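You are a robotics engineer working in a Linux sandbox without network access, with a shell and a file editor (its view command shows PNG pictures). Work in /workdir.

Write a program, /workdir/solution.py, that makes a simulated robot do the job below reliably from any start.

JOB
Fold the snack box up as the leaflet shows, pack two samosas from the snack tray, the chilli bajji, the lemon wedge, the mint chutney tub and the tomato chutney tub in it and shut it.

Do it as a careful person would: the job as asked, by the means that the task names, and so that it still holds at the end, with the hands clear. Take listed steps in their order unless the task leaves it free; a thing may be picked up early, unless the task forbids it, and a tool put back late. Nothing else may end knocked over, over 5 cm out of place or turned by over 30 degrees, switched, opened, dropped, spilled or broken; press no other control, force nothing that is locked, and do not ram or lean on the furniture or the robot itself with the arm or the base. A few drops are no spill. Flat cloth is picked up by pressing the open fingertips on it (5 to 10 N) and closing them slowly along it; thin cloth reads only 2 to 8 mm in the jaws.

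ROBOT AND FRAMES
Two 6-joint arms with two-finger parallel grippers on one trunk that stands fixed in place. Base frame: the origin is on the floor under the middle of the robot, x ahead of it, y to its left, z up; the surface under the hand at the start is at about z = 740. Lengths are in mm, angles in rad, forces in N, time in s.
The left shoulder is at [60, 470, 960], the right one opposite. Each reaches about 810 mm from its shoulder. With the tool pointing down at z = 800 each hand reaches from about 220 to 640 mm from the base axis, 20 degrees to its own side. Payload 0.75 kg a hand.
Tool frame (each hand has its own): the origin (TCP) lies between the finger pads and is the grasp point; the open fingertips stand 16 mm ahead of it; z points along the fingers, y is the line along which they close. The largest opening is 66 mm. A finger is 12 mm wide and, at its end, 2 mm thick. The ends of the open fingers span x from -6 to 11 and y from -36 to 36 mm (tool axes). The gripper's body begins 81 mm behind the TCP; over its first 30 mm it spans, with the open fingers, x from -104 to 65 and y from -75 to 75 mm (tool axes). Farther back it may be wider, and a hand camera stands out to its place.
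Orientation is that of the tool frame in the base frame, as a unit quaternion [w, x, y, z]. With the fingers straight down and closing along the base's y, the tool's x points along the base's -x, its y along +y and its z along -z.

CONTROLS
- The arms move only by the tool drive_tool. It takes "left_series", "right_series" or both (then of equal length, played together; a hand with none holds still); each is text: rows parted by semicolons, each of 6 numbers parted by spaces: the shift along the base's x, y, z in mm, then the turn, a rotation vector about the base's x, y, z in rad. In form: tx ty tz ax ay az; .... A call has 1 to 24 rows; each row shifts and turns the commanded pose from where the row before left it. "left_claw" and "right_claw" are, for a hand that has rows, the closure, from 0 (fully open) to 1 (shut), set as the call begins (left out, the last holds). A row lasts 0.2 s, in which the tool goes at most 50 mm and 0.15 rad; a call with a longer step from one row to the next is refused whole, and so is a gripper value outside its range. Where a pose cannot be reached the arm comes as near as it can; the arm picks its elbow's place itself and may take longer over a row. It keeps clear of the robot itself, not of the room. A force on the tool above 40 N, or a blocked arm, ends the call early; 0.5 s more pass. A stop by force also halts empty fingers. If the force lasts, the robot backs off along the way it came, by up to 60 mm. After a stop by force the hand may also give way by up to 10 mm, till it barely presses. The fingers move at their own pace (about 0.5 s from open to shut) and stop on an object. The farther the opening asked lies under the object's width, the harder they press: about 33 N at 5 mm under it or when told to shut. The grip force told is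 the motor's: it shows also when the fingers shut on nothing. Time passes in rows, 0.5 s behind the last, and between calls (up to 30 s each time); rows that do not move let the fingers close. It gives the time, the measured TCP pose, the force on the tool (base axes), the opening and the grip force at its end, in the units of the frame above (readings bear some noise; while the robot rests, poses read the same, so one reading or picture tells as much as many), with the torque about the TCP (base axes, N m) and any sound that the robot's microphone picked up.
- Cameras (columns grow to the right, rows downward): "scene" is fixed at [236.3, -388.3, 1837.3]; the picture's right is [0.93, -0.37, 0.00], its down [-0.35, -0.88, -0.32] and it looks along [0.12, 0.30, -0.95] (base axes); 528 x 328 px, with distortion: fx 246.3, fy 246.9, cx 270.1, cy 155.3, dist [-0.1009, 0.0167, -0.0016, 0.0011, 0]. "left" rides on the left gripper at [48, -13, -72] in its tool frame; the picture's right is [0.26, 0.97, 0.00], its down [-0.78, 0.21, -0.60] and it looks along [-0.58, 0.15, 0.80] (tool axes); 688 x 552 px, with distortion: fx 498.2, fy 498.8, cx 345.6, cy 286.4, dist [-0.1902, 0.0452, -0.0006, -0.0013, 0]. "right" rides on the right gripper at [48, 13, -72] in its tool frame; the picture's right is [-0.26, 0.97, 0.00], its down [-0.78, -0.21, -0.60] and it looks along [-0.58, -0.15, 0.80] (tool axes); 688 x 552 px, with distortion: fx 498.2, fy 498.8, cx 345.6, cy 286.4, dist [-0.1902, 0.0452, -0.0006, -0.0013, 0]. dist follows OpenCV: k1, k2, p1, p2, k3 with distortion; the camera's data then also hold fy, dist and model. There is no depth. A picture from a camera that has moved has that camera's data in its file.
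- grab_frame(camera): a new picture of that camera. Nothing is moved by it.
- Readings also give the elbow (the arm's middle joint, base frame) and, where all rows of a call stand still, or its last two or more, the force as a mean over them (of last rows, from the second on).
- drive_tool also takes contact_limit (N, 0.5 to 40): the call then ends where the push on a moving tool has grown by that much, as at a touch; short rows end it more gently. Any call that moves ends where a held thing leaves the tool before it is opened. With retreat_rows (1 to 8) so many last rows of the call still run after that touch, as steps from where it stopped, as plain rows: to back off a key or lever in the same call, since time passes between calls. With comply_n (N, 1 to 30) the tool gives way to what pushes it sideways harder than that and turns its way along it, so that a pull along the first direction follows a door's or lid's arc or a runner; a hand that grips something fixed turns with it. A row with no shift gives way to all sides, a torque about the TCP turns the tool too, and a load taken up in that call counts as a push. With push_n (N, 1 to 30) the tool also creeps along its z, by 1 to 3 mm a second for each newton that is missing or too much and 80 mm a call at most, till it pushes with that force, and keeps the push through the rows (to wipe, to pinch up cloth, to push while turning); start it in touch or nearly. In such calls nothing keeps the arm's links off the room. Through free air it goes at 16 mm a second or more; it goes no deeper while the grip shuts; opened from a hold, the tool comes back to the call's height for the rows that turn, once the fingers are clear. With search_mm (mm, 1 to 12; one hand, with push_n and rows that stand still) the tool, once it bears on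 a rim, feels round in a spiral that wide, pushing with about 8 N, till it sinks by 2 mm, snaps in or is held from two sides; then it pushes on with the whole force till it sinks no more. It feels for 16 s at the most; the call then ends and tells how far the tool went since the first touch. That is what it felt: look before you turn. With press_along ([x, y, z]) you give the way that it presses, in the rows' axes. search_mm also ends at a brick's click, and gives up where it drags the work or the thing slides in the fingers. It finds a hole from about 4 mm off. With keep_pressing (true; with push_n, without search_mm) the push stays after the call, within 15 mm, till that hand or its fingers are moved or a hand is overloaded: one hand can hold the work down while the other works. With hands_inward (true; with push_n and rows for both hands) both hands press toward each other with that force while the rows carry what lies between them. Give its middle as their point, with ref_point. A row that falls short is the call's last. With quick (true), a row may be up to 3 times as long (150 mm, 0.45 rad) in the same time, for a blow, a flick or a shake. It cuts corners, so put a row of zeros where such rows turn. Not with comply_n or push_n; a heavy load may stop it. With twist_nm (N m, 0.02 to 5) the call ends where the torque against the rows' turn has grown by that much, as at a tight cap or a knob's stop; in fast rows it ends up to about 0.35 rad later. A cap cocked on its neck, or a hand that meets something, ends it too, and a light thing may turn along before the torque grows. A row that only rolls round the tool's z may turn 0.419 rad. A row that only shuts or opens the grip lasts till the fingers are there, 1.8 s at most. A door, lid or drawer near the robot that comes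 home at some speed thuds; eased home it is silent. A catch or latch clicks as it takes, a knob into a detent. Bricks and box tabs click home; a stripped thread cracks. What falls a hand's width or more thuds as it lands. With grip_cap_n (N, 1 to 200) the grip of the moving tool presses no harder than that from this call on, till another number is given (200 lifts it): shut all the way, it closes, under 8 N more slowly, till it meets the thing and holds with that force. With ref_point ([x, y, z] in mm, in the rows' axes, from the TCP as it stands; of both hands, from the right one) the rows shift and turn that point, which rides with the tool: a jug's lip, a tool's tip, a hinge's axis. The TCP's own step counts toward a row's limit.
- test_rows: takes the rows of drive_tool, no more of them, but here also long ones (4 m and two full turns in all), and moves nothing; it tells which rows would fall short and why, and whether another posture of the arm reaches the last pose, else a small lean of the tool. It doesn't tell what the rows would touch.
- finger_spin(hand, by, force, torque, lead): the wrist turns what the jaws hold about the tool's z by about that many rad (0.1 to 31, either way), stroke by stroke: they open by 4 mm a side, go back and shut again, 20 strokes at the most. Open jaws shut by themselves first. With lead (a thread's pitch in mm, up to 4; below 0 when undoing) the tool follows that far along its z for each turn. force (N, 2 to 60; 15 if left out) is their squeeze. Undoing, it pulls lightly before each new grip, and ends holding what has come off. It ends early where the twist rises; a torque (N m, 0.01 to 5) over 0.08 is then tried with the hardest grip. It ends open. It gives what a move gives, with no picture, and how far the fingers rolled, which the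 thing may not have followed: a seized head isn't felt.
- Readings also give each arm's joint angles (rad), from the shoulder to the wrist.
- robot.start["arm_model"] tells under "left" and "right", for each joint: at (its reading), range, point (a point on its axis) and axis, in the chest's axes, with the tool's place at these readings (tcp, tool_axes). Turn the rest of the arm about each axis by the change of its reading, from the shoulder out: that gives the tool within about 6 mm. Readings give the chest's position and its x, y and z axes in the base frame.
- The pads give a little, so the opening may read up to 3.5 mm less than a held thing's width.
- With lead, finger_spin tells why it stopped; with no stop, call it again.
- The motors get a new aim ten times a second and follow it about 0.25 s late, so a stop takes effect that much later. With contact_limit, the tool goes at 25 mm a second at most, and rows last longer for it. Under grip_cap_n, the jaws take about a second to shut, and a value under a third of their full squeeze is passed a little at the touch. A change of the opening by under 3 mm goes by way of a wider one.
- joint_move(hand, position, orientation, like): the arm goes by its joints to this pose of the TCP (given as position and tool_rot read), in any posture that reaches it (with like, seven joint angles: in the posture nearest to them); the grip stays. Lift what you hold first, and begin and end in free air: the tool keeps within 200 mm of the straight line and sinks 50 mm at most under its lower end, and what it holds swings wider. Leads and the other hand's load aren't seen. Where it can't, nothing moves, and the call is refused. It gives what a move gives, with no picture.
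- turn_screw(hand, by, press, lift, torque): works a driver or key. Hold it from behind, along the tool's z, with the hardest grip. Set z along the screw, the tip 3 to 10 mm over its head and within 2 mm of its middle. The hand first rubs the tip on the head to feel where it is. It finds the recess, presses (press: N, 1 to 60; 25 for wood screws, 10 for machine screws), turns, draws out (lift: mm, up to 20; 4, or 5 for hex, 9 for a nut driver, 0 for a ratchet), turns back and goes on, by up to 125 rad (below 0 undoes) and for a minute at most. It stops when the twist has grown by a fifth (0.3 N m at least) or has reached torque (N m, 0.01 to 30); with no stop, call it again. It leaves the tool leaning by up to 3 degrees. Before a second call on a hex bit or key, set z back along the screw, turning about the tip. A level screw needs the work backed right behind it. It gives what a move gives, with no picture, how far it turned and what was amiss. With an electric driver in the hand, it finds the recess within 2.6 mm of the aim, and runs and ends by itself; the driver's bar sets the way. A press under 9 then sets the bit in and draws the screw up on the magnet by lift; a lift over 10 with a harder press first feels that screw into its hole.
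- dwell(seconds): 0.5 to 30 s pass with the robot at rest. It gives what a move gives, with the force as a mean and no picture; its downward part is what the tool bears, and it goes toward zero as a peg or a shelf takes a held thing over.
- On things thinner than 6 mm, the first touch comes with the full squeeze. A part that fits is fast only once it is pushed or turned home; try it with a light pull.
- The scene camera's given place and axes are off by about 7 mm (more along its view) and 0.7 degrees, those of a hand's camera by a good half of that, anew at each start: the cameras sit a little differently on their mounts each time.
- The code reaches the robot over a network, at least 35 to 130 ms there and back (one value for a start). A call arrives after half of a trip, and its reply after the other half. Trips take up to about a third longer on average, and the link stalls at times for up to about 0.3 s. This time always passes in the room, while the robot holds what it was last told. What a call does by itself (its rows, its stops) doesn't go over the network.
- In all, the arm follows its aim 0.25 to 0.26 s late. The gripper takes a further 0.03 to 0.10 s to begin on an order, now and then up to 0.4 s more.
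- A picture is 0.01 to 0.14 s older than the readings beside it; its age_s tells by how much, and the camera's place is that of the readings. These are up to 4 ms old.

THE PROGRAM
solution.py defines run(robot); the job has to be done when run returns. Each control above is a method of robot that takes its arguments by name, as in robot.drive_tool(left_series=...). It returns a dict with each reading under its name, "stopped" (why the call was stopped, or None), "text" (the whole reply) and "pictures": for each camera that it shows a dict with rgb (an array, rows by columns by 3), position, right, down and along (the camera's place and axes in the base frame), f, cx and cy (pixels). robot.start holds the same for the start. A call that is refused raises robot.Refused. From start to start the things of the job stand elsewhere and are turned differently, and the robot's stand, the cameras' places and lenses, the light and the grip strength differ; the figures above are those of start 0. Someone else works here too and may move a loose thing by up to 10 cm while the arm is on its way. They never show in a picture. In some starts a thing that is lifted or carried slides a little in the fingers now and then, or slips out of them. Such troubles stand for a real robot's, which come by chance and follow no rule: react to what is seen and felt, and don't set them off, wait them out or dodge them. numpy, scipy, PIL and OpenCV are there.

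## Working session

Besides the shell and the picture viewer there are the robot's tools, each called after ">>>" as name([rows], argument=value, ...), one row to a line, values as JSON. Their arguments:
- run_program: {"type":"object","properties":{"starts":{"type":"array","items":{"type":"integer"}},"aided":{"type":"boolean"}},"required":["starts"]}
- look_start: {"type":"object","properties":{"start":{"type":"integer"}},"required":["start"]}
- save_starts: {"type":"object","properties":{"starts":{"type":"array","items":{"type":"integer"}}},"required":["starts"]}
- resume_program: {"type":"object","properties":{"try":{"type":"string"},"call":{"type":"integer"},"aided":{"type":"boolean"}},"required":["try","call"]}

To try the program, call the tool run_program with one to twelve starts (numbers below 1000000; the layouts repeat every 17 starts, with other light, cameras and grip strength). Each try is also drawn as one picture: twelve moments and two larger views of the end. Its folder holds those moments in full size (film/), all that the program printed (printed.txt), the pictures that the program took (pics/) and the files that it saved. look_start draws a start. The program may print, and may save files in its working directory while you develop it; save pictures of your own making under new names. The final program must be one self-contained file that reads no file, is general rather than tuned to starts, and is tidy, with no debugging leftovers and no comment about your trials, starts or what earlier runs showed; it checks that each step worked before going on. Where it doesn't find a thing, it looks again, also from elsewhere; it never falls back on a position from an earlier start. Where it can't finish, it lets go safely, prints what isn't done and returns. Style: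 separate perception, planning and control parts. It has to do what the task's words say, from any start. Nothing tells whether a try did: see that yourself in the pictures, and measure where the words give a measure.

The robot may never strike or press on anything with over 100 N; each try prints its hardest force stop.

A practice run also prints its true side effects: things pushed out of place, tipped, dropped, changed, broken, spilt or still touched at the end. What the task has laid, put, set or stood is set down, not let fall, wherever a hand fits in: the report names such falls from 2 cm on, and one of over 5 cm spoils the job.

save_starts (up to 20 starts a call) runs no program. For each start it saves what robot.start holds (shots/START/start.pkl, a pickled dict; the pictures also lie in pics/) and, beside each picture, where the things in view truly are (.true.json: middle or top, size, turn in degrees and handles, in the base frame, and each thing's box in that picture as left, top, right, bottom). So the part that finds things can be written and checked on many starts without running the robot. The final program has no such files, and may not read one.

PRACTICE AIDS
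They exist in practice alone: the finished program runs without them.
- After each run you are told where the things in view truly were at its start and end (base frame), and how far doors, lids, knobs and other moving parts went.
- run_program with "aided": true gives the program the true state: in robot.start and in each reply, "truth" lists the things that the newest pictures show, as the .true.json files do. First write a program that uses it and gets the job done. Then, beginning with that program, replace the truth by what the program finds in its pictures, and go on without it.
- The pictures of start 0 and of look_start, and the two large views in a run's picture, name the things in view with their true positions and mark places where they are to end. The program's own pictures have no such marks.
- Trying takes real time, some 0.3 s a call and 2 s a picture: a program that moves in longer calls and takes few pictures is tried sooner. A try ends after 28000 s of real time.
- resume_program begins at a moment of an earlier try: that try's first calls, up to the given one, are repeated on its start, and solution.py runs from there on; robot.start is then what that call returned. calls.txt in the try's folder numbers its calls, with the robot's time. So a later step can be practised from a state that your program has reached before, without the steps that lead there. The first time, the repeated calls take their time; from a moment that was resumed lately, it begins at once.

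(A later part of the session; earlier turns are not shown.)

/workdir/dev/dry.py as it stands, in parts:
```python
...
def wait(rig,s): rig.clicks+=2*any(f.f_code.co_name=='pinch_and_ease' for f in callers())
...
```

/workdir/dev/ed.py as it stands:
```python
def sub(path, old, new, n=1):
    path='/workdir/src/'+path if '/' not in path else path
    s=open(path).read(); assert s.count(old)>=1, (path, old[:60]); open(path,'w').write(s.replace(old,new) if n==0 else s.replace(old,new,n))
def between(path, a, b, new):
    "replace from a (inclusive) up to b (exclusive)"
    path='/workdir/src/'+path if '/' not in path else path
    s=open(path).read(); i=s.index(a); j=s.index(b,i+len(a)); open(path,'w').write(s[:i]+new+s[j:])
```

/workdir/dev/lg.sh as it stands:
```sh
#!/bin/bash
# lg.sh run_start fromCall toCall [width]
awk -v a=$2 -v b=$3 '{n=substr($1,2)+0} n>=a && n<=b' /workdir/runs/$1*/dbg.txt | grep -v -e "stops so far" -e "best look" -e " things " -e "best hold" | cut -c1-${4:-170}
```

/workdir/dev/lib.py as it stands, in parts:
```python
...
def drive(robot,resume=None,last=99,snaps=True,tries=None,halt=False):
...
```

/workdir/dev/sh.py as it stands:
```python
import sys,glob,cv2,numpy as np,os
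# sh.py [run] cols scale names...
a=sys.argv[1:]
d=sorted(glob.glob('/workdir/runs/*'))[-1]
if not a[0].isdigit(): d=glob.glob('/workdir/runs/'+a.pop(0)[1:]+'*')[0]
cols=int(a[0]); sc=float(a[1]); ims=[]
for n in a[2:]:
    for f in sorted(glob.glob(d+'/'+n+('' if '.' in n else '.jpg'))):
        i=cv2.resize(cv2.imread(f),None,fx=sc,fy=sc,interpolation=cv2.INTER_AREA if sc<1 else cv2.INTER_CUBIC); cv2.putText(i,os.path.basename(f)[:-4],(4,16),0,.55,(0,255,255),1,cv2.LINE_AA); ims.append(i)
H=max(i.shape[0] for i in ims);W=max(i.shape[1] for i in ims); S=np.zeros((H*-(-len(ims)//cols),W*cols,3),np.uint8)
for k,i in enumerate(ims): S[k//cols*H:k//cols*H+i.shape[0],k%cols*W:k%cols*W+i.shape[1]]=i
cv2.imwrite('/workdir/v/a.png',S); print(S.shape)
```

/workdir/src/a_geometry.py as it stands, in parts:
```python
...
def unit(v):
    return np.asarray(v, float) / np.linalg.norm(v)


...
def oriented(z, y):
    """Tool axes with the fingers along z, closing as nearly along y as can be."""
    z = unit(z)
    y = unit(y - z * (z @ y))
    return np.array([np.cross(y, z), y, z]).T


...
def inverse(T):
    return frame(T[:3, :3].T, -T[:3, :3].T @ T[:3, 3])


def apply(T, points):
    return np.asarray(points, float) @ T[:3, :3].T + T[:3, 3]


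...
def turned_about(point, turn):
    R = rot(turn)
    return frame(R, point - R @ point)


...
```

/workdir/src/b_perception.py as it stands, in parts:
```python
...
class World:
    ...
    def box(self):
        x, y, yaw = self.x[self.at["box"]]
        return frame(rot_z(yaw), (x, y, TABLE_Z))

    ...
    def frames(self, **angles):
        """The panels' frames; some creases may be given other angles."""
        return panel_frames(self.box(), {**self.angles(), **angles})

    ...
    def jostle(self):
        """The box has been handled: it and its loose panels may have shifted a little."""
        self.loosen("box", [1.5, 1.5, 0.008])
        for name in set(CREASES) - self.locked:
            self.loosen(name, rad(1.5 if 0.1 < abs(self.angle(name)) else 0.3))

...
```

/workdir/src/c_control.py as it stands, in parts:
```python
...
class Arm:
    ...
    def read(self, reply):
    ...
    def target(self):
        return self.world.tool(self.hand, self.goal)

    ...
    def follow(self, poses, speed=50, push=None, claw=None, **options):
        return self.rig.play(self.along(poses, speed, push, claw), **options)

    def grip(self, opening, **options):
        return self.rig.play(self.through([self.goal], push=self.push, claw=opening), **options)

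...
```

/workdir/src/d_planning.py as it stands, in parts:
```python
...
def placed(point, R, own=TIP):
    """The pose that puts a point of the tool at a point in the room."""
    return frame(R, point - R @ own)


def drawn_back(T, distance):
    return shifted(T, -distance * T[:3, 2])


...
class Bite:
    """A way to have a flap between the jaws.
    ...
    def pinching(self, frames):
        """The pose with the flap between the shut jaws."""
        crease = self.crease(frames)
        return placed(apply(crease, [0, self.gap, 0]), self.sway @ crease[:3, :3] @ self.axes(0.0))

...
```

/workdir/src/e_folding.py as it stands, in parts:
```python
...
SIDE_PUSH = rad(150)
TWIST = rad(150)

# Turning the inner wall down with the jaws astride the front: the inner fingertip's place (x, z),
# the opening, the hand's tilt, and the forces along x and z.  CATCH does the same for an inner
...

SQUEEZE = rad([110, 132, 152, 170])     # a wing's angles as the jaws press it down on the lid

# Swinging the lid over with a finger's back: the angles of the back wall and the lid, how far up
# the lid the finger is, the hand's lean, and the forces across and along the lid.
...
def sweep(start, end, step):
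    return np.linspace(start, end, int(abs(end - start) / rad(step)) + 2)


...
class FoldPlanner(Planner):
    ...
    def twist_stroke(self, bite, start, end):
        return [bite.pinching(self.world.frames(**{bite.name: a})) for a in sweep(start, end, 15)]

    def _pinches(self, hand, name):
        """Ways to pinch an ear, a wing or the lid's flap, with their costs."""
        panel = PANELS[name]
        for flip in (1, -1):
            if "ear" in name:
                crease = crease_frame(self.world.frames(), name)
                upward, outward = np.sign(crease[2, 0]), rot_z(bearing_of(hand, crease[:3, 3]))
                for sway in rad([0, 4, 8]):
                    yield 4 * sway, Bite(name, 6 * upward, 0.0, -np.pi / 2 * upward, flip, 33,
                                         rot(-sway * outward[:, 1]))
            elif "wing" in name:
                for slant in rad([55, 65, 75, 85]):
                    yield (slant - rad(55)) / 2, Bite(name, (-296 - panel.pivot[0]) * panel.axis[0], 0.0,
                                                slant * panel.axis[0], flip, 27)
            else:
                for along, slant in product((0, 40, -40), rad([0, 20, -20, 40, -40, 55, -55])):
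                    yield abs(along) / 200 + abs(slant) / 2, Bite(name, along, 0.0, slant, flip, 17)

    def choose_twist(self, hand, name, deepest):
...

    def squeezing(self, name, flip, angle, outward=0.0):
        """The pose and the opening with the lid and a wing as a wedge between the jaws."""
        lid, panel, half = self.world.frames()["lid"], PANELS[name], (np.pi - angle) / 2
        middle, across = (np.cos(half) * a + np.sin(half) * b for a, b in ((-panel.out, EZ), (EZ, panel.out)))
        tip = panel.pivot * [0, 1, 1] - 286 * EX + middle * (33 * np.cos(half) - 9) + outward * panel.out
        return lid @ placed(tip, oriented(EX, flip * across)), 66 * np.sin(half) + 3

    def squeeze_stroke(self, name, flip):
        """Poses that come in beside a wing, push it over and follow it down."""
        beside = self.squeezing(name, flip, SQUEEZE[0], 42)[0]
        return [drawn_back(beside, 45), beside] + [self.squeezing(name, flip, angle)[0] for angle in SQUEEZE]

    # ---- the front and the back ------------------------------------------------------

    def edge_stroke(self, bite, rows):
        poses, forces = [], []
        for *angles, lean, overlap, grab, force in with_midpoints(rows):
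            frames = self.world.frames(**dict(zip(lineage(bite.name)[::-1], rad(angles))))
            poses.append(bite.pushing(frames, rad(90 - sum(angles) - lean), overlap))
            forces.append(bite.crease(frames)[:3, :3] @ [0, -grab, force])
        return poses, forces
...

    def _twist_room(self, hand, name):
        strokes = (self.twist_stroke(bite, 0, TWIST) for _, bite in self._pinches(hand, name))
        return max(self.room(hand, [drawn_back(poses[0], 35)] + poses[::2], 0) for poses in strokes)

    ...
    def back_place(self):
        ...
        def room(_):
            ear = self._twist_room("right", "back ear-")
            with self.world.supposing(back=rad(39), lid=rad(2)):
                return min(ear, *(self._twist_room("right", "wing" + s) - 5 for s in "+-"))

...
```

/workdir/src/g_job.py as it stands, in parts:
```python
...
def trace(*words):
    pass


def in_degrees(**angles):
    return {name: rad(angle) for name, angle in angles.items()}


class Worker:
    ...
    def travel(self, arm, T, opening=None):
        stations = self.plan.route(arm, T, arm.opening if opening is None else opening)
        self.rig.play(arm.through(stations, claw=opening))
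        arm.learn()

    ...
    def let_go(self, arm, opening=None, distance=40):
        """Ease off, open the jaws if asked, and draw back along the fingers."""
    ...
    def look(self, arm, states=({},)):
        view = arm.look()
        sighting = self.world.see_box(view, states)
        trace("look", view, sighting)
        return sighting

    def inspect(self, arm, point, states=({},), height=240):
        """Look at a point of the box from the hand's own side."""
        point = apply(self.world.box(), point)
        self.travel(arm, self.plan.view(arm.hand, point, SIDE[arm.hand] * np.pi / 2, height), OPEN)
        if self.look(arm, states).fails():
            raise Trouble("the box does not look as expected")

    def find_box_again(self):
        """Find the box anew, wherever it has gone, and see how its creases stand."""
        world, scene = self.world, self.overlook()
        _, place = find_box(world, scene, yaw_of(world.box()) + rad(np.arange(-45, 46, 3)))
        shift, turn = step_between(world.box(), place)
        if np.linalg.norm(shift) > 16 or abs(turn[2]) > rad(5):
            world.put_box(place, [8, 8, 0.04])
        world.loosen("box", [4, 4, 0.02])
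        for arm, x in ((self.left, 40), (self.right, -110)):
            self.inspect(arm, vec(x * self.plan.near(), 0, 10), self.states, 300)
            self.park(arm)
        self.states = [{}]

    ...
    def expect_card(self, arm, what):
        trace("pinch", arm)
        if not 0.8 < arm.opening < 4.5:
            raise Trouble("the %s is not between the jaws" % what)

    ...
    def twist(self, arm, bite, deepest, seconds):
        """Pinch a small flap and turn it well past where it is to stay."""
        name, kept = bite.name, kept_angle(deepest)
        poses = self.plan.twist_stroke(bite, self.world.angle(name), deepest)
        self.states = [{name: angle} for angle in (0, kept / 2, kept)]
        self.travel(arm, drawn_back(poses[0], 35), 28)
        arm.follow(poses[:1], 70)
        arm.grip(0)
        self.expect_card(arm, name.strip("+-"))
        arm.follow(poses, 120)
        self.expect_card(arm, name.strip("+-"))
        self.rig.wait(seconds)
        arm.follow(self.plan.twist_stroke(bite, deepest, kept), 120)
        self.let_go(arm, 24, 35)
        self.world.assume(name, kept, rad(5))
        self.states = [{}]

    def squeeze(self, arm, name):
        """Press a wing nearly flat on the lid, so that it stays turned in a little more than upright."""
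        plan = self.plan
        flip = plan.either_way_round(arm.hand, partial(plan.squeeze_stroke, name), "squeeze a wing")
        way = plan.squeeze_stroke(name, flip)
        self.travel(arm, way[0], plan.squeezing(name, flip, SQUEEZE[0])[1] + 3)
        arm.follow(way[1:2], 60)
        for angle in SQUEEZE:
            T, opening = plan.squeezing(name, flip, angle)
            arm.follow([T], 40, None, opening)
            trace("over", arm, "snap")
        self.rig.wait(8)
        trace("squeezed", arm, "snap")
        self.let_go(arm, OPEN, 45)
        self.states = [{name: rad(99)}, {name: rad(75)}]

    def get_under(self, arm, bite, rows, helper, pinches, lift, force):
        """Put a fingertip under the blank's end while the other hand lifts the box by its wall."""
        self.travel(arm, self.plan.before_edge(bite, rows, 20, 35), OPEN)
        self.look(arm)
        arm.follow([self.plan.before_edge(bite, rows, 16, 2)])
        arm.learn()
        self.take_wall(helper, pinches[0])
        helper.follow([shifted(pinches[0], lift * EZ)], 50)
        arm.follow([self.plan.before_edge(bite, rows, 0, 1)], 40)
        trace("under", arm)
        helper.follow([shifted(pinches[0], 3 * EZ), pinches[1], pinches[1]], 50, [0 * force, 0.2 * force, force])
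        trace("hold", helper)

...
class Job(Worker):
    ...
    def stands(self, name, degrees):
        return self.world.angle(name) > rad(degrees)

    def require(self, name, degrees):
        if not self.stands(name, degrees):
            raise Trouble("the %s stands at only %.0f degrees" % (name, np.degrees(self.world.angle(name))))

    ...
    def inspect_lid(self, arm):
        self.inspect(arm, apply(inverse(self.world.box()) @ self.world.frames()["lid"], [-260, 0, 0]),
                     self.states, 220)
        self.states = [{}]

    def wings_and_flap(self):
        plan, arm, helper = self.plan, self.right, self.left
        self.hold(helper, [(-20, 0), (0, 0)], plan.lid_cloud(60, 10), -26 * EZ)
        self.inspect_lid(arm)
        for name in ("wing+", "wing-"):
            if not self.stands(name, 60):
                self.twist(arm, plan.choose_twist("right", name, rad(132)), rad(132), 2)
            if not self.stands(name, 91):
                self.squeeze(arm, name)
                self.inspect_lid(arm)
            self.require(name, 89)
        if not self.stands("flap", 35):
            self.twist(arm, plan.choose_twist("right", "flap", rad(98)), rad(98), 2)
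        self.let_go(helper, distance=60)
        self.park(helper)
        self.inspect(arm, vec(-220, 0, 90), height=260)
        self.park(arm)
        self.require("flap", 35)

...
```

```bash
cd /workdir; cp -r src /tmp/src_wedge; cat > /tmp/e.py <<'E'
exec(open('/workdir/dev/ed.py').read())
between('e_folding.py','SQUEEZE = rad(','# Swinging the lid over','')
between('e_folding.py','    def squeezing','    # ---- the front and the back','')
sub('e_folding.py','TWIST = rad(150)\n','TWIST = rad(150)\nWING_TWIST = rad(165)\n')
sub('e_folding.py','''        return [bite.pinching(self.world.frames(**{bite.name: a})) for a in sweep(start, end, 15)]
''','''        """Poses that turn a pinched flap.  Over a wing the hand rears, to keep its finger off the lid."""
        rearing = -bite.flip * rad(14) * ("wing" in bite.name) * EX
        return [bite.pinching(self.world.frames(**{bite.name: a}))
                @ turned_about(TIP, rearing * np.interp(a, [rad(100), WING_TWIST], [0, 1]))
                for a in sweep(start, end, 15)]
''')
sub('e_folding.py','''rad([55, 65, 75, 85]):
                    yield (slant - rad(55)) / 2, Bite(name, (-296 - panel.pivot[0]) * panel.axis[0], 0.0,
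                                                slant * panel.axis[0], flip, 27)''','''rad([60, 70, 78, 86]):
                    yield (slant - rad(60)) / 2, Bite(name, (-296 - panel.pivot[0]) * panel.axis[0], 0.0,
                                                      slant * panel.axis[0], flip, 31)''')
sub('e_folding.py','''    def _twist_room(self, hand, name):
        strokes = (self.twist_stroke(bite, 0, TWIST)''','''    def _twist_room(self, hand, name, deepest=TWIST):
        strokes = (self.twist_stroke(bite, 0, deepest)''')
sub('e_folding.py','"wing" + s) - 5','"wing" + s, WING_TWIST) - 5')
between('g_job.py','    def squeeze(','    def get_under','')
between('g_job.py','        self.inspect_lid(arm)\n        for name in ("wing+"','        self.let_go(helper, distance=60)',
'''        self.inspect_lid(arm)
        for name in ("wing+", "wing-"):
            if not self.stands(name, 91):
                self.twist(arm, plan.choose_twist("right", name, WING_TWIST), WING_TWIST, 8)
                self.inspect_lid(arm)
            self.require(name, 89)
        if not self.stands("flap", 35):
            self.twist(arm, plan.choose_twist("right", "flap", rad(98)), rad(98), 2)
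''')
sub('g_job.py','''        self.inspect(arm, apply(inverse(self.world.box()) @ self.world.frames()["lid"], [-260, 0, 0]),
                     self.states, 220)
        self.states = [{}]
''','''        """Look at the open lid, which comes to rest higher or lower after each touch."""
        states = [dict(state, **in_degrees(back=back, lid=lid)) for state in self.states
                  for back, lid in ((38, 3), (32, 1), (26, -1))]
        self.inspect(arm, vec(-225, 0, 95), states, 230)
        self.states = [{}]
''')
sub('g_job.py','''        self.expect_card(arm, name.strip("+-"))
        self.rig.wait(seconds)
''','''        self.expect_card(arm, name.strip("+-"))
        self.rig.wait(seconds)
        trace("twisted", arm, "snap")
''')
E
python /tmp/e.py; grep -n "def jostle" -A14 src/b_perception.py; grep -n "def see_box" -A50 src/b_perception.py;  cat > solution.py <<'E'
exec(open('/workdir/dev/lib.py').read())
def run(robot): drive(robot, resume=('060_start2',10), snaps=True, tries=1, last=10)
E
```

```text
183:    def jostle(self):
184-        """The box has been handled: it and its loose panels may have shifted a little."""
185-        self.loosen("box", [1.5, 1.5, 0.008])
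186-        for name in set(CREASES) - self.locked:
187-            self.loosen(name, rad(1.5 if 0.1 < abs(self.angle(name)) else 0.3))
188-
189-    def _arm_moved(self, view):
190-        T, before = forward(view.camera, view.q), self.last_seen_from.get(view.camera)
191-        self.last_seen_from[view.camera] = T
192-        if before is not None:
193-            shift, turn = step_between(before, T)
194-            keep = 0.95 * np.exp(-np.linalg.norm(shift) / 200 - np.linalg.norm(turn))
195-            at = self.at[view.camera, "local"]
196-            self.x[at] *= keep
197-            self.P[at, :] *= keep
354:    def see_box(self, view, states=({},), spread=rad(5)):
355-        """Update from a picture; of several states of the creases, take on the one it bears out."""
356-        if view.camera != "scene":
357-            self._arm_moved(view)
358-        x0, P0, tried = self.x, self.P, []
359-        for state in states:
360-            self.x, self.P = x0.copy(), P0.copy()
361-            for name, angle in state.items():
362-                self.assume(name, angle, spread)
363-            tried.append((self._fit_box(view), self.x, self.P))
364-        sighting, self.x, self.P = max(tried, key=lambda one: one[0].support())
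365-        return sighting
366-
367-    def _fit_box(self, view):
368-        """Fit the box's edges, unless they disagree with the model; gives a Sighting."""
369-        hidden = view.hidden | self.covered(view)
370-
371-        def measure(P0, reach):
372-            frames = self.frames()
373-            e = self._box_edges(view, frames)
374-            if e is None:
375-                return None
376-            J = (self._camera_jacobian(view, e["points"], e["gradient"])
377-                 + self._box_jacobian(frames, e["panels"], e["points"], e["gradient"]))
378-            offsets = np.arange(-reach, reach + 1)
379-            line = e["uv"][:, None] + offsets[None, :, None] * e["normal"][:, None]
380-            free = (sample(hidden, line, 0) == 0) & (line > 1).all(2) & (line < view.lens.size - 2).all(2)
381-            tan_drop = -np.gradient(sample(view.tan, line), axis=1) / 0.06
382-            light_step = abs(np.gradient(sample(view.light, line), axis=1)) / 0.05
383-            response = np.where(e["on_card"][:, None], light_step * (reach <= 6), tan_drop)
384-            expected = np.sqrt(((J @ P0) * J).sum(1))
385-            response *= free & (abs(offsets) <= 3.5 * expected[:, None] + 4)
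386-            places, heights = strongest_steps(response, 3)
387-            e.update(J=J, places=places, heights=np.clip(heights - 0.4, 0, 1),
388-                     weight=e["weight"] * np.where(e["on_card"], 0.3, 1),
389-                     clear=free[:, max(0, reach - 3):reach + 4].all(1))
390-            return e
391-
392-        x0, P0, tried = self.x.copy(), self.P.copy(), []
393-        loose = np.zeros(len(x0), bool)
394-        for key in ["box"] + CREASES:
395-            loose[self.at[key]] = True
396-        doubt = np.sqrt(np.diag(P0)) * loose
397-        doubt[self.at["box"]] += [2, 2, 0.008]
398-        draws = np.random.default_rng(0).normal(size=(4, len(x0)))
399-        for widen, guess in [(0, 0.0), (2.5, 0.0)] + [(2.5, 1.5 * doubt * draw) for draw in draws]:
400-            self.x, self.P = x0.copy(), P0 + np.diag((widen * doubt) ** 2)
401-            sighting = Sighting(*self._fit(measure, 10 if view.camera == "scene" else 60, guess))
402-            tried.append((sighting.share() - 0.08 * (widen > 0), self.x, self.P, sighting))
403-            if sighting.share() > 0.75 or sighting.sought() < 12:
404-                break
```

>>> resume_program(try="060_start2", call=297, aided=true)

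```text
start 2: the program ran to its end; ended at 794 s after 17 calls; force stops 0; side effects: none; picture: runs/062_start2/film.png
truly, at the start (base frame, mm): snack box middle [424.0, -28.0, 741.0], turned 170.0 degrees; samosa middle [589.0, 349.0, 762.0], turned -73.0 degrees; snack box inside top [423.0, -29.0, 743.0], turned 170.0 degrees; samosa middle [558.0, 410.0, 762.0], turned -133.0 degrees; chilli bajji middle [684.0, 313.0, 756.0], turned -43.0 degrees; lemon wedge middle [648.0, 268.0, 755.0], turned -33.0 degrees; mint chutney tub middle [380.0, -489.0, 755.0], turned -46.0 degrees; tomato chutney tub middle [504.0, -466.0, 755.0], turned -18.0 degrees; snack box right back ear middle [284.0, -125.0, 741.0], turned to 0.0 degrees (shut 90.0, open 0.0); snack box back wall middle [403.0, -147.0, 741.0], turned to -0.0 degrees (shut 90.0, open 0.0); snack box right side middle [305.0, -7.0, 741.0], turned to 0.0 degrees (shut 90.0, open 0.0); snack box right lid wing middle [273.0, -244.0, 741.0], turned to 0.0 degrees (shut 90.0, open 0.0); snack box lid middle [383.0, -260.0, 741.0], turned to 0.0 degrees (shut 90.0, open 0.0); snack box left back ear middle [521.0, -167.0, 741.0], turned to 0.0 degrees (shut 90.0, open 0.0); snack box left side middle [542.0, -49.0, 741.0], turned to 0.0 degrees (shut 90.0, open 0.0); snack box right front ear middle [326.0, 114.0, 741.0], turned to -0.0 degrees (shut 90.0, open 0.0)
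truly, at the end (base frame, mm): snack box middle [425.0, 18.0, 741.0], turned 171.0 degrees; samosa middle [589.0, 349.0, 762.0], turned -73.0 degrees; snack box inside top [425.0, 17.0, 743.0], turned 171.0 degrees; samosa middle [558.0, 410.0, 762.0], turned -133.0 degrees; chilli bajji middle [684.0, 313.0, 756.0], turned -43.0 degrees; lemon wedge middle [648.0, 268.0, 755.0], turned -33.0 degrees; mint chutney tub middle [380.0, -489.0, 755.0], turned -46.0 degrees; tomato chutney tub middle [504.0, -466.0, 755.0], turned -18.0 degrees; snack box lid flap middle [380.0, -280.0, 885.0], turned to -7.0 degrees (shut 90.0, open 0.0); snack box lid middle [393.0, -190.0, 821.0], turned to 3.5 degrees (shut 90.0, open 0.0); snack box right lid wing middle [302.0, -168.0, 838.0], turned to 85.3 degrees (shut 90.0, open 0.0); snack box left lid wing middle [502.0, -209.0, 823.0], turned to 1.0 degrees (shut 90.0, open 0.0); snack tray middle [616.0, 336.0, 746.0], turned -133.0 degrees; snack box back wall middle [407.0, -97.0, 755.0], turned to 32.6 degrees (shut 90.0, open 0.0); snack box right back ear middle [343.0, -64.0, 765.0], turned to 87.9 degrees (shut 90.0, open 0.0); snack box left back ear middle [479.0, -85.0, 765.0], turned to 87.8 degrees (shut 90.0, open 0.0)
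truly, parts that move: snack box right back ear turns from 90 (shut) to 0 (open) degrees: 0 at the start, 0 to 88.1 on the way, 87.9 at the end; snack box back wall turns from 90 (shut) to 0 (open) degrees: -0 at the start, -0 to 41.4 on the way, 32.6 at the end; snack box right side turns from 90 (shut) to 0 (open) degrees: 0 at the start, 0 to 91.6 on the way, 91.5 at the end; snack box right lid wing turns from 90 (shut) to 0 (open) degrees: 0 at the start, -0.1 to 145.5 on the way, 85.3 at the end; snack box lid turns from 90 (shut) to 0 (open) degrees: 0 at the start, 0 to 10.2 on the way, 3.5 at the end; snack box left back ear turns from 90 (shut) to 0 (open) degrees: 0 at the start, 0 to 88.1 on the way, 87.8 at the end; snack box left side turns from 90 (shut) to 0 (open) degrees: 0 at the start, 0 to 91.5 on the way, 91.5 at the end; snack box right front ear turns from 90 (shut) to 0 (open) degrees: -0 at the start, -0 to 89.6 on the way, 89.6 at the end
```

```bash
cd /workdir; bash dev/lg.sh 062_start2 297 375 150
```

```text
[297] ==== STEP 10 fold the lid's wings and flap in wall 0 cpu 0
[299] hold l [-21.   1.   4.] lag [ 0.5 -1.1 -0.2] ex [  2.   1. -25.] w 0.0 sq 26
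[301] look r 125/142 at 388 21 87 err 0.5 -0.6 0.1 f=91 top=89 inner=89 b=38 lid=3 side+=88 fear+=91 bear+=86 side-=90 fear-=90 bear-=87 | Rside=92 fl
[301] best turn the wing room 25 cost 0.23
[304] pinch r [-248.  123.  130.] lag [-0.3 -0.2  1. ] ex [-4.  2.  3.] w 1.7 sq 33
[306] pinch r [-242.   71.  135.] lag [-1.5 -8.7  1.2] ex [ 2. -5.  1.] w 8.1 sq 33
[306] TROUBLE the wing is not between the jaws
[314] GAVE UP the wing is not between the jaws
```

```bash
cd /workdir; cp /tmp/src_wedge/* src/ 2>/dev/null; cat > /tmp/e.py <<'E'
exec(open('/workdir/dev/ed.py').read())
between('e_folding.py','SQUEEZE = rad(','# Swinging the lid over','')
sub('e_folding.py','TWIST = rad(150)\n','TWIST = rad(150)\nWING_TWIST = rad(138)\nASTRIDE_WING = 35.0             # the opening with which the jaws go astride the lid and a wing\n')
between('e_folding.py','    def squeezing','    # ---- the front and the back',
'''    def squeeze_stroke(self, name, flip):
        """Poses that come in beside a wing and push it over, till it and the lid are a wedge in the jaws."""
        lid, panel, roll = self.world.frames()["lid"], PANELS[name], rad(24)
        R = oriented(EX, flip * (np.cos(roll) * EZ + np.sin(roll) * panel.out))
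        over = panel.pivot * EY + vec(-286, 0, 13) - 14 * panel.out
        return [lid @ placed(over + outward * panel.out - back * EX, R)
                for outward, back in ((42, 50), (42, 0), (20, 0), (0, 0))]

''')
sub('e_folding.py','slant * panel.axis[0], flip, 27)','slant * panel.axis[0], flip, 31)')
sub('e_folding.py','''    def _twist_room(self, hand, name):
        strokes = (self.twist_stroke(bite, 0, TWIST)''','''    def _twist_room(self, hand, name, deepest=TWIST):
        strokes = (self.twist_stroke(bite, 0, deepest)''')
sub('e_folding.py','"wing" + s) - 5','"wing" + s, WING_TWIST) - 5')
between('g_job.py','        way = plan.squeeze_stroke(name, flip)','    def get_under',
'''        self.peer(arm, plan.squeeze_stroke(name, flip)[0], ASTRIDE_WING)
        poses = plan.squeeze_stroke(name, flip)
        arm.follow(poses, 50, np.outer([0, 0, 0, 2.5], unit(poses[3][:3, 3] - poses[2][:3, 3])))
        trace("over", arm, "snap")
        arm.grip(11)
        self.rig.wait(8)
        trace("squeezed", arm, "snap")
        arm.follow([arm.target()], claw=OPEN)
        arm.follow([drawn_back(arm.target(), 50)], 90)
        self.world.jostle()
        self.states = [{name: rad(99)}, {name: rad(77)}]

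''')
sub('g_job.py','''    def find_box_again(self):''','''    def peer(self, arm, T, opening):
        """Look from where a stroke begins, which shows how the arm errs in that posture."""
        self.travel(arm, T, opening)
        self.look(arm)

    def find_box_again(self):''')
between('g_job.py','        self.inspect_lid(arm)\n        for name in ("wing+"','        if not self.stands("flap", 35):',
'''        self.inspect_lid(arm)
        for name in ("wing+", "wing-"):
            if not self.stands(name, 60):
                bite = plan.choose_twist("right", name, WING_TWIST)
                self.peer(arm, drawn_back(bite.pinching(self.world.frames()), 35), 28)
                self.twist(arm, bite, WING_TWIST, 3)
                self.inspect_lid(arm)
            if not self.stands(name, 91):
                self.squeeze(arm, name)
                self.inspect_lid(arm)
            self.require(name, 89)
''')
sub('g_job.py','''        self.inspect(arm, apply(inverse(self.world.box()) @ self.world.frames()["lid"], [-260, 0, 0]),
                     self.states, 220)
        self.states = [{}]
''','''        """Look at the open lid, which comes to rest higher or lower after each touch."""
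        states = [dict(state, **in_degrees(back=back, lid=lid)) for state in self.states
                  for back, lid in ((38, 3), (32, 1), (26, -1))]
        self.inspect(arm, vec(-225, 0, 95), states, 230)
        self.states = [{}]
''')
E
python /tmp/e.py; sed -n '/def squeeze/,/def get_under/p' src/g_job.py
```

```text
    def squeeze(self, arm, name):
        """Press a wing nearly flat on the lid, so that it stays turned in a little more than upright."""
        plan = self.plan
        flip = plan.either_way_round(arm.hand, partial(plan.squeeze_stroke, name), "squeeze a wing")
        self.peer(arm, plan.squeeze_stroke(name, flip)[0], ASTRIDE_WING)
        poses = plan.squeeze_stroke(name, flip)
        arm.follow(poses, 50, np.outer([0, 0, 0, 2.5], unit(poses[3][:3, 3] - poses[2][:3, 3])))
        trace("over", arm, "snap")
        arm.grip(11)
        self.rig.wait(8)
        trace("squeezed", arm, "snap")
        arm.follow([arm.target()], claw=OPEN)
        arm.follow([drawn_back(arm.target(), 50)], 90)
        self.world.jostle()
        self.states = [{name: rad(99)}, {name: rad(77)}]

    def get_under(self, arm, bite, rows, helper, pinches, lift, force):
```

>>> resume_program(try="060_start2", call=297, aided=true)

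```text
start 2: the program ran to its end; ended at 928 s after 72 calls; force stops 0; side effects: none; picture: runs/063_start2/film.png
truly, at the start (base frame, mm): snack box middle [424.0, -28.0, 741.0], turned 170.0 degrees; samosa middle [589.0, 349.0, 762.0], turned -73.0 degrees; snack box inside top [423.0, -29.0, 743.0], turned 170.0 degrees; samosa middle [558.0, 410.0, 762.0], turned -133.0 degrees; chilli bajji middle [684.0, 313.0, 756.0], turned -43.0 degrees; lemon wedge middle [648.0, 268.0, 755.0], turned -33.0 degrees; mint chutney tub middle [380.0, -489.0, 755.0], turned -46.0 degrees; tomato chutney tub middle [504.0, -466.0, 755.0], turned -18.0 degrees; snack box right back ear middle [284.0, -125.0, 741.0], turned to 0.0 degrees (shut 90.0, open 0.0); snack box back wall middle [403.0, -147.0, 741.0], turned to -0.0 degrees (shut 90.0, open 0.0); snack box right side middle [305.0, -7.0, 741.0], turned to 0.0 degrees (shut 90.0, open 0.0); snack box right lid wing middle [273.0, -244.0, 741.0], turned to 0.0 degrees (shut 90.0, open 0.0); snack box lid middle [383.0, -260.0, 741.0], turned to 0.0 degrees (shut 90.0, open 0.0); snack box left back ear middle [521.0, -167.0, 741.0], turned to 0.0 degrees (shut 90.0, open 0.0); snack box left side middle [542.0, -49.0, 741.0], turned to 0.0 degrees (shut 90.0, open 0.0); snack box right front ear middle [326.0, 114.0, 741.0], turned to -0.0 degrees (shut 90.0, open 0.0)
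truly, at the end (base frame, mm): snack box middle [396.0, 26.0, 741.0], turned 178.0 degrees; samosa middle [589.0, 349.0, 762.0], turned -73.0 degrees; snack box inside top [396.0, 24.0, 743.0], turned 178.0 degrees; samosa middle [558.0, 410.0, 762.0], turned -133.0 degrees; chilli bajji middle [684.0, 313.0, 756.0], turned -43.0 degrees; lemon wedge middle [648.0, 268.0, 755.0], turned -33.0 degrees; mint chutney tub middle [380.0, -489.0, 755.0], turned -46.0 degrees; tomato chutney tub middle [504.0, -466.0, 755.0], turned -18.0 degrees; snack box lid flap middle [386.0, -260.0, 894.0], turned to 53.0 degrees (shut 90.0, open 0.0); snack box right lid wing middle [298.0, -174.0, 839.0], turned to 93.2 degrees (shut 90.0, open 0.0); snack box lid middle [388.0, -185.0, 822.0], turned to -0.6 degrees (shut 90.0, open 0.0); snack box left lid wing middle [481.0, -180.0, 839.0], turned to 89.4 degrees (shut 90.0, open 0.0); snack tray middle [616.0, 336.0, 746.0], turned -133.0 degrees; snack box back wall middle [392.0, -90.0, 756.0], turned to 35.6 degrees (shut 90.0, open 0.0); snack box right back ear middle [323.0, -66.0, 765.0], turned to 88.0 degrees (shut 90.0, open 0.0); snack box left back ear middle [461.0, -71.0, 765.0], turned to 88.0 degrees (shut 90.0, open 0.0)
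truly, parts that move: snack box right back ear turns from 90 (shut) to 0 (open) degrees: 0 at the start, 0 to 88.1 on the way, 88 at the end; snack box back wall turns from 90 (shut) to 0 (open) degrees: -0 at the start, -0 to 46 on the way, 35.6 at the end; snack box right side turns from 90 (shut) to 0 (open) degrees: 0 at the start, 0 to 91.6 on the way, 91.4 at the end; snack box right lid wing turns from 90 (shut) to 0 (open) degrees: 0 at the start, 0 to 156.7 on the way, 93.2 at the end; snack box lid turns from 90 (shut) to 0 (open) degrees: 0 at the start, -7.4 to 4.1 on the way, -0.6 at the end; snack box left back ear turns from 90 (shut) to 0 (open) degrees: 0 at the start, 0 to 88.1 on the way, 88 at the end; snack box left side turns from 90 (shut) to 0 (open) degrees: 0 at the start, 0 to 91.5 on the way, 91.2 at the end; snack box right front ear turns from 90 (shut) to 0 (open) degrees: -0 at the start, -0 to 89.6 on the way, 89.6 at the end
```

```bash
cd /workdir; bash dev/lg.sh 063_start2 297 395 150
```

```text
[297] ==== STEP 10 fold the lid's wings and flap in wall 0 cpu 0
[299] hold l [-21.   1.   4.] lag [ 0.5 -1.1 -0.2] ex [  2.   1. -25.] w 0.0 sq 26
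[301] look r 125/142 at 388 21 87 err 0.5 -0.6 0.1 f=91 top=89 inner=89 b=38 lid=3 side+=88 fear+=91 bear+=86 side-=90 fear-=90 bear-=87 | Rside=92 fl
[301] best turn the wing room 25 cost 0.26
[303] look r 6/10 at 388 21 87 err 0.5 -0.6 0.1  | 
[306] pinch r [-248.  123.  131.] lag [-0.5  0.3 -0.3] ex [-6.  4.  3.] w 2.3 sq 33
[307] pinch r [-238.   76.  143.] lag [ 2.8 -6.8  3.3] ex [ 6. -5. -2.] w 2.2 sq 33
[315] look r 133/162 at 387 20 87 err -1.1 -0.2 0.1 b=42 lid=-9 flap=-3 wing+=75 wing-=3 | flap=-10
[315] best squeeze a wing room 39 cost 0.00
[317] look r 33/73 at 387 20 87 err -2.1 -0.3 0.1  | 
[318] over r [-244.   81.  119.] lag [-0.9 -2.5  0.4] ex [-2. -2.  1.] w 35.2 sq 1
[319] snap | Rwing=123 flap=-8 lid=-1
[321] squeezed r [-244.   76.  119.] lag [-1.1  1.6  0.1] ex [-3. -1.  1.] w 12.5 sq 8
[322] snap | Rwing=157 flap=-6 b=39
[326] look r 149/171 at 388 20 87 err -2.3 -0.9 -0.7 b=39 lid=-4 flap=-5 wing+=92 | b=37
[326] best turn the wing room 25 cost 0.17
[329] look r 29/41 at 391 24 87 err 1.9 -3.9 -0.5 inner=87 | 
[332] pinch r [-256. -122.  121.] lag [ 0.4 -1.3  0.7] ex [ 0. -0. -0.] w 1.8 sq 33
[333] pinch r [-244.  -67.  137.] lag [-0.5 -2.2  0.3] ex [ 0. -1. -1.] w 1.9 sq 33
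[341] look r 136/150 at 389 22 88 err -0.8 -2.3 0.2 flap=-7 wing-=76 | flap=-8
[341] best squeeze a wing room 40 cost 0.00
[344] look r 5/9 at 389 22 88 err -0.8 -2.3 0.2  | Lwing=77 Rwing=93
[345] over r [-246.  -79.  120.] lag [1.4 0.6 0.3] ex [ 1.  3. -0.] w 35.1 sq 1
[346] snap | Lwing=115
[348] squeezed r [-245.  -75.  120.] lag [ 0.5 -2.7 -0.4] ex [ 1.  2. -1.] w 12.3 sq 5
[349] snap | Lwing=153 flap=-5
[354] look r 139/157 at 389 22 88 err -0.9 -1.7 -0.0 lid=-2 wing-=93 | flap=-6
[354] best turn the flap room 25 cost 0.00
[357] pinch r [-299.   -0.  144.] lag [-0.2  0.1  1.3] ex [-1.  1.  1.] w 1.9 sq 33
[358] pinch r [-271.   -2.  150.] lag [-1.2  1.8 -0.2] ex [-2.  2. -0.] w 2.0 sq 33
[368] look r 149/173 at 389 21 88 err -1.7 -0.8 0.1 flap=52 fear+=92 fear-=94 wing-=90 | flap=53 Lwing=89 b=36 Rfear=90
[369] ==== END wall 342 cpu 6
```

```bash
cd /workdir; python dev/sh.py r063 3 0.7 319 322 317 346 349 329
```

```text
(772, 1446, 3)
```

View /workdir/v/a.png

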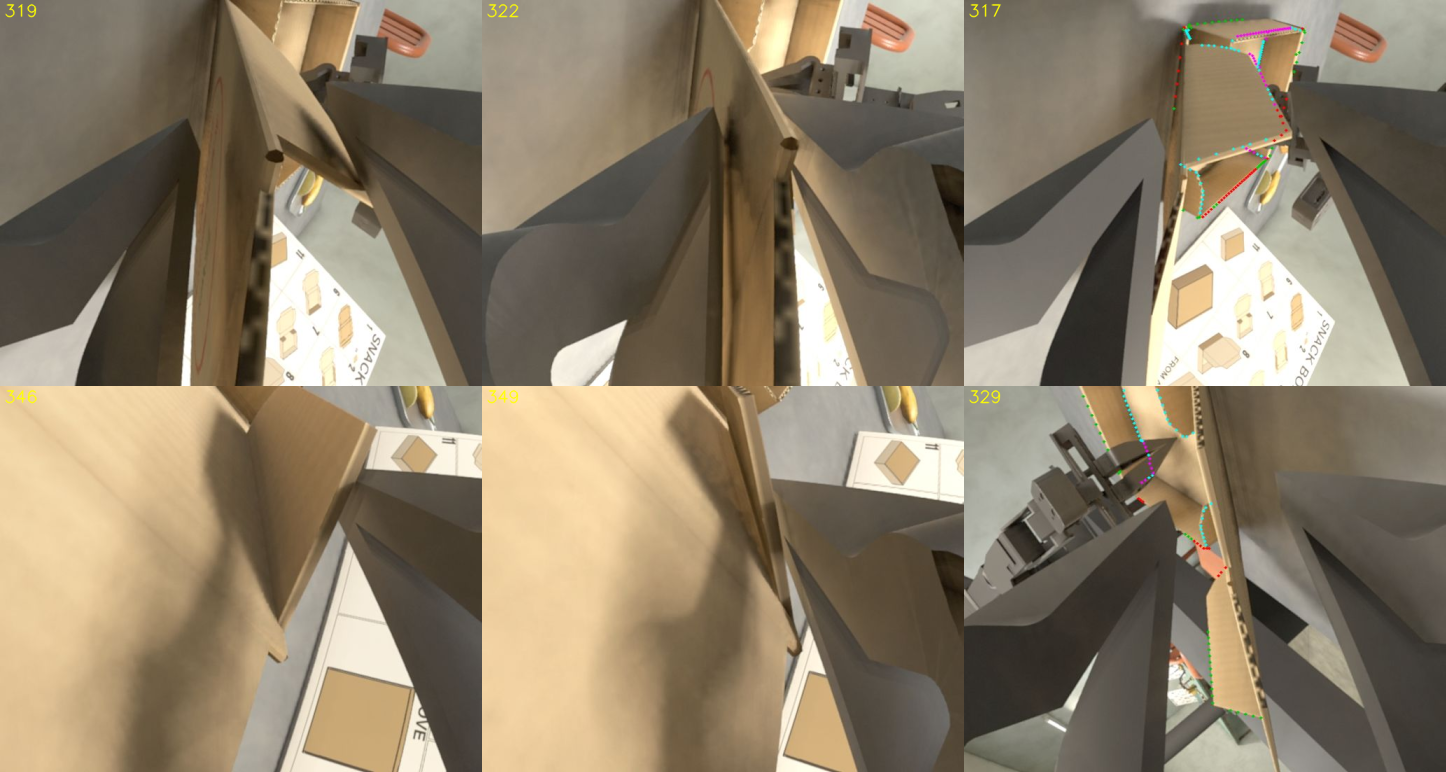

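```bash
cd /workdir; cat > /tmp/e.py <<'E'
exec(open('/workdir/dev/ed.py').read())
sub('e_folding.py','ASTRIDE_WING = 35.0             # the opening with which the jaws go astride the lid and a wing\n','')
sub('e_folding.py','# Swinging the lid over','''# Getting a wing and the lid between the jaws as a wedge, and then lying flat: the fingertips' middle
# (along the lid, in from the wing's crease, off the lid) and the hand's roll.
SQUEEZE = [(-336, -28, 13, 24), (-286, -28, 13, 24), (-286, -6, 13, 24), (-286, 14, 13, 24), (-286, 23, 7, 3)]

# Swinging the lid over''')
between('e_folding.py','    def squeeze_stroke','    # ---- the front and the back',
'''    def squeeze_stroke(self, name, flip):
        lid, panel = self.world.frames()["lid"], PANELS[name]
        return [lid @ placed(panel.pivot * EY + vec(x, 0, z) - inward * panel.out,
                             oriented(EX, flip * (EZ + np.tan(rad(roll)) * panel.out)))
                for x, inward, z, roll in SQUEEZE]

''')
between('g_job.py','        self.peer(arm, plan.squeeze_stroke','        self.rig.wait(8)',
'''        first, *poses, level = plan.squeeze_stroke(name, flip)
        self.travel(arm, first, 35)
        arm.follow(poses, 50, np.outer([0, 0, 2.5], unit(poses[2][:3, 3] - poses[1][:3, 3])))
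        trace("over", arm, "snap")
        arm.grip(13)
        arm.follow([level], 40, claw=18)
        trace("level", arm, "snap")
        arm.grip(8.5)
''')
between('g_job.py','    def peer(','    def find_box_again','')
sub('g_job.py','''                bite = plan.choose_twist("right", name, WING_TWIST)
                self.peer(arm, drawn_back(bite.pinching(self.world.frames()), 35), 28)
                self.twist(arm, bite, WING_TWIST, 3)
''','''                self.twist(arm, plan.choose_twist("right", name, WING_TWIST), WING_TWIST, 3)
''')
sub('g_job.py','if not self.stands(name, 91):','if not self.stands(name, 93):')
sub('g_job.py','self.require(name, 89)','self.require(name, 90)')
E
python /tmp/e.py; sed -i 's/snaps=True, tries=1, last=10/snaps=True, tries=2/' solution.py; cat solution.py; bash dev/lg.sh 060_start9 149 205 190
```

```text
exec(open('/workdir/dev/lib.py').read())
def run(robot): drive(robot, resume=('060_start2',10), snaps=True, tries=2)
[149] ==== STEP 5 fold the front wall up and over wall 592 cpu 11
[149] best make room for the work room 9 cost 0.52
[149] bring [365. -40.] 96.0
[149] best take hold of the box room 20 cost 0.00
[152] pinch r [-58.  99.  24.] lag [-2.2  1.8 -1.2] ex [-1.  1.  0.] w 1.8 sq 33
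[159] look l 128/145 at 366 -43 96 err 2.3 6.1 0.7 top=-2 side+=83 | Rside=86
[162] look r 148/153 at 367 -42 96 err 3.7 5.3 0.8  | 
[163] best make room for the work room 9 cost 0.00
[163] best get under the blank's end room 13 cost 0.00
[165] look l 100/113 at 367 -41 96 err 3.7 5.6 0.8  | 
[166] best take hold of the box room 23 cost 0.25
[168] look l 32/36 at 376 -44 96 err 0.1 -3.3 0.7 top=-5 inner=5 | 
[172] pinch r [-62. 109.  21.] lag [-1.9 -1.7  0.2] ex [-2. -0.  1.] w 1.9 sq 34
[174]    ! stopped in row 3 (left hand): the force on the tool passed its limit at 47 N (the readings are from after the stop); the commanded pose is now the mea
[176] TROUBLE an arm was held up (stopped in row 3 (left hand): the force on the tool passed its limit at 47 N (the readings are from after the stop); the commanded pose is now the measured 
[187] look l 163/178 at 363 -40 96 err 4.3 5.4 0.8 inner=-1 side+=76 fear+=91 | Rside=78
[190] look r 149/159 at 363 -40 96 err 4.4 4.8 0.9 f=3 | 
[191] best make room for the work room 9 cost 0.00
[191] best get under the blank's end room 12 cost 0.00
[193] look l 103/114 at 363 -40 96 err 4.4 4.9 0.8  | 
[194] best take hold of the box room 0 cost 0.43
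[196] look l 32/35 at 370 -43 96 err 0.8 -2.1 0.8 f=-0 inner=6 | 
[200] pinch r [-63. 109.  21.] lag [-1.2 -0.4 -0.2] ex [-2.  1.  1.] w 1.8 sq 34
[202]    ! stopped in row 3 (left hand): the force on the tool passed its limit at 50 N (the readings are from after the stop); the commanded pose is now the mea
[204] TROUBLE an arm was held up (stopped in row 3 (left hand): the force on the tool passed its limit at 50 N (the readings are from after the stop); the commanded pose is now the measured 
```

>>> resume_program(try="060_start2", call=297, aided=true)

```text
start 2: the program ran to its end; ended at 984 s after 95 calls; force stops 0; side effects: none; picture: runs/064_start2/film.png
truly, at the start (base frame, mm): snack box middle [424.0, -28.0, 741.0], turned 170.0 degrees; samosa middle [589.0, 349.0, 762.0], turned -73.0 degrees; snack box inside top [423.0, -29.0, 743.0], turned 170.0 degrees; samosa middle [558.0, 410.0, 762.0], turned -133.0 degrees; chilli bajji middle [684.0, 313.0, 756.0], turned -43.0 degrees; lemon wedge middle [648.0, 268.0, 755.0], turned -33.0 degrees; mint chutney tub middle [380.0, -489.0, 755.0], turned -46.0 degrees; tomato chutney tub middle [504.0, -466.0, 755.0], turned -18.0 degrees; snack box right back ear middle [284.0, -125.0, 741.0], turned to 0.0 degrees (shut 90.0, open 0.0); snack box back wall middle [403.0, -147.0, 741.0], turned to -0.0 degrees (shut 90.0, open 0.0); snack box right side middle [305.0, -7.0, 741.0], turned to 0.0 degrees (shut 90.0, open 0.0); snack box right lid wing middle [273.0, -244.0, 741.0], turned to 0.0 degrees (shut 90.0, open 0.0); snack box lid middle [383.0, -260.0, 741.0], turned to 0.0 degrees (shut 90.0, open 0.0); snack box left back ear middle [521.0, -167.0, 741.0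], turned to 0.0 degrees (shut 90.0, open 0.0); snack box left side middle [542.0, -49.0, 741.0], turned to 0.0 degrees (shut 90.0, open 0.0); snack box right front ear middle [326.0, 114.0, 741.0], turned to -0.0 degrees (shut 90.0, open 0.0)
truly, at the end (base frame, mm): snack box middle [384.0, 29.0, 741.0], turned 169.0 degrees; samosa middle [589.0, 349.0, 762.0], turned -73.0 degrees; snack box inside top [383.0, 27.0, 743.0], turned 169.0 degrees; samosa middle [558.0, 410.0, 762.0], turned -133.0 degrees; chilli bajji middle [684.0, 313.0, 756.0], turned -43.0 degrees; lemon wedge middle [648.0, 268.0, 755.0], turned -33.0 degrees; mint chutney tub middle [380.0, -489.0, 755.0], turned -46.0 degrees; tomato chutney tub middle [504.0, -466.0, 755.0], turned -18.0 degrees; snack box lid flap middle [326.0, -263.0, 891.0], turned to -9.7 degrees (shut 90.0, open 0.0); snack box lid middle [344.0, -175.0, 827.0], turned to -1.2 degrees (shut 90.0, open 0.0); snack box left lid wing middle [439.0, -185.0, 843.0], turned to 77.9 degrees (shut 90.0, open 0.0); snack box right lid wing middle [258.0, -149.0, 843.0], turned to 99.4 degrees (shut 90.0, open 0.0); snack box wall top middle [402.0, 120.0, 789.0], turned to 91.6 degrees (shut 90.0, open 0.0); snack box front wall middle [402.0, 124.0, 766.0], turned to 89.4 degrees (shut 90.0, open 0.0); snack box inner wall middle [401.0, 117.0, 766.0], turned to 87.6 degrees (shut 90.0, open 0.0); snack tray middle [616.0, 336.0, 746.0], turned -133.0 degrees
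truly, parts that move: snack box right back ear turns from 90 (shut) to 0 (open) degrees: 0 at the start, 0 to 88.1 on the way, 87.9 at the end; snack box back wall turns from 90 (shut) to 0 (open) degrees: -0 at the start, -0 to 45.8 on the way, 38.3 at the end; snack box right side turns from 90 (shut) to 0 (open) degrees: 0 at the start, 0 to 91.6 on the way, 91.4 at the end; snack box right lid wing turns from 90 (shut) to 0 (open) degrees: 0 at the start, 0 to 168.3 on the way, 99.4 at the end; snack box lid turns from 90 (shut) to 0 (open) degrees: 0 at the start, -6.9 to 4.1 on the way, -1.2 at the end; snack box left back ear turns from 90 (shut) to 0 (open) degrees: 0 at the start, 0 to 88.1 on the way, 87.9 at the end; snack box left side turns from 90 (shut) to 0 (open) degrees: 0 at the start, 0 to 91.5 on the way, 91.2 at the end; snack box right front ear turns from 90 (shut) to 0 (open) degrees: -0 at the start, -0 to 89.6 on the way, 89.6 at the end
```

```bash
cd /workdir; bash dev/lg.sh 064_start2 297 600 130 | grep -v -e "best " -e "snap | $"
```

```text
[297] ==== STEP 10 fold the lid's wings and flap in wall 0 cpu 0
[299] hold l [-20.   1.   4.] lag [ 0.3 -0.7 -0.2] ex [  1.   0. -25.] w 0.0 sq 26
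[301] look r 126/142 at 388 21 87 err 0.5 -0.8 0.1 f=91 top=89 inner=89 b=38 lid=3 side+=88 fear+=91 bear+=86 side-=90 fear-=90 be
[304] pinch r [-249.  123.  129.] lag [0.3 0.  1. ] ex [-3.  1.  3.] w 1.7 sq 33
[305] pinch r [-237.   76.  143.] lag [ 2.  -6.7  3.2] ex [ 4. -5. -1.] w 2.2 sq 33
[313] look r 124/159 at 388 20 87 err -2.4 -1.1 0.0 b=42 lid=-9 flap=-2 wing+=74 bear-=89 wing-=3 | flap=-10
[315] over r [-244.   79.  119.] lag [-1.2 -0.6  0.1] ex [-0. -4.  0.] w 35.0 sq 1
[316] snap | Rwing=124 flap=-9 lid=-1
[317]    ! stopped in row 1 (right hand): the held thing left the tool; the commanded pose is now the measured one
[321] level r [-248.   72.  114.] lag [-0.8 -2.8  0.3] ex [ 0. -2. -1.] w 21.2 sq 1
[322] snap | Rwing=148 flap=-7 b=35
[323]    ! stopped in row 1 (right hand): the held thing left the tool; the commanded pose is now the measured one
[324]    ! stopped (right hand): the held thing left the tool; the commanded pose is now the measured one
[325]    ! stopped (right hand): the held thing left the tool; the commanded pose is now the measured one
[327] squeezed r [-247.   68.  118.] lag [-1.3  1.1 -4.2] ex [-0. -0. -2.] w 8.6 sq 3
[328] snap | Rwing=168 b=38
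[332] look r 149/174 at 389 20 90 err -1.1 -1.3 0.1 b=39 lid=-6 flap=-7 wing+=98 | b=36 Lfear=90
[336] pinch r [-260. -123.  115.] lag [-0.  -0.1  0.7] ex [-0.  0.  0.] w 1.5 sq 33
[337] pinch r [-248.  -70.  132.] lag [-0.5  0.7  0.1] ex [-1.  1. -0.] w 1.5 sq 33
[345] look r 137/154 at 388 21 90 err -2.0 -1.6 -0.2 flap=-9 wing-=78 | b=34 flap=-10
[348] over r [-246.  -73.  114.] lag [-2.3 -5.3  1.4] ex [-1.  1.  1.] w 34.5 sq 0
[349] snap | Lwing=78 Rwing=100
[351] level r [-251.  -68.  110.] lag [-0.5 -1.   0.3] ex [-0.  0. -0.] w 17.7 sq 0
[354] squeezed r [-252.  -68.  111.] lag [-0.  -1.1 -0.8] ex [-0.  0. -1.] w 7.7 sq 0
[359] look r 111/121 at 381 30 83 err 0.8 -0.2 -0.2 lid=-4 fear+=95 fear-=94 bear-=87 | b=38
[359] TROUBLE the wing- stands at only 77 degrees
[366] look l 91/102 at 379 27 83 err -2.0 0.7 -0.6 f=89 b=42 fear+=103 fear-=97 wing-=74 | 
[369] look r 112/118 at 380 27 83 err -1.8 0.5 -0.6 top=100 inner=78 b=40 flap=-11 bear+=87 | 
[372] hold l [-20.   1.   3.] lag [-0.1 -1.3  0.7] ex [ -0.   0. -25.] w 0.1 sq 25
[374] look r 111/126 at 380 27 83 err -1.8 0.3 -0.5 top=104 inner=74 lid=-1 flap=-13 | 
[377] over r [-247.  -87.  130.] lag [ 8.3  8.6 -2.7] ex [ 6.  1. -5.] w 34.7 sq 0
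[380] level r [-245.  -74.  124.] lag [ 2.6  4.8 -1.4] ex [ 1.  2. -1.] w 18.3 sq 0
[381] snap | Lwing=104
[383] squeezed r [-246.  -73.  123.] lag [ 3.1  4.  -1.2] ex [ 1.  2. -1.] w 10.4 sq 5
[384] snap | Lwing=110 b=41
[388] look r 103/117 at 374 26 79 err -0.2 0.8 0.0 inner=71 lid=-5 flap=-10 bear+=85 wing-=76 | b=39
[388] TROUBLE the wing- stands at only 76 degrees
[392] GAVE UP the wing- stands at only 76 degrees
```

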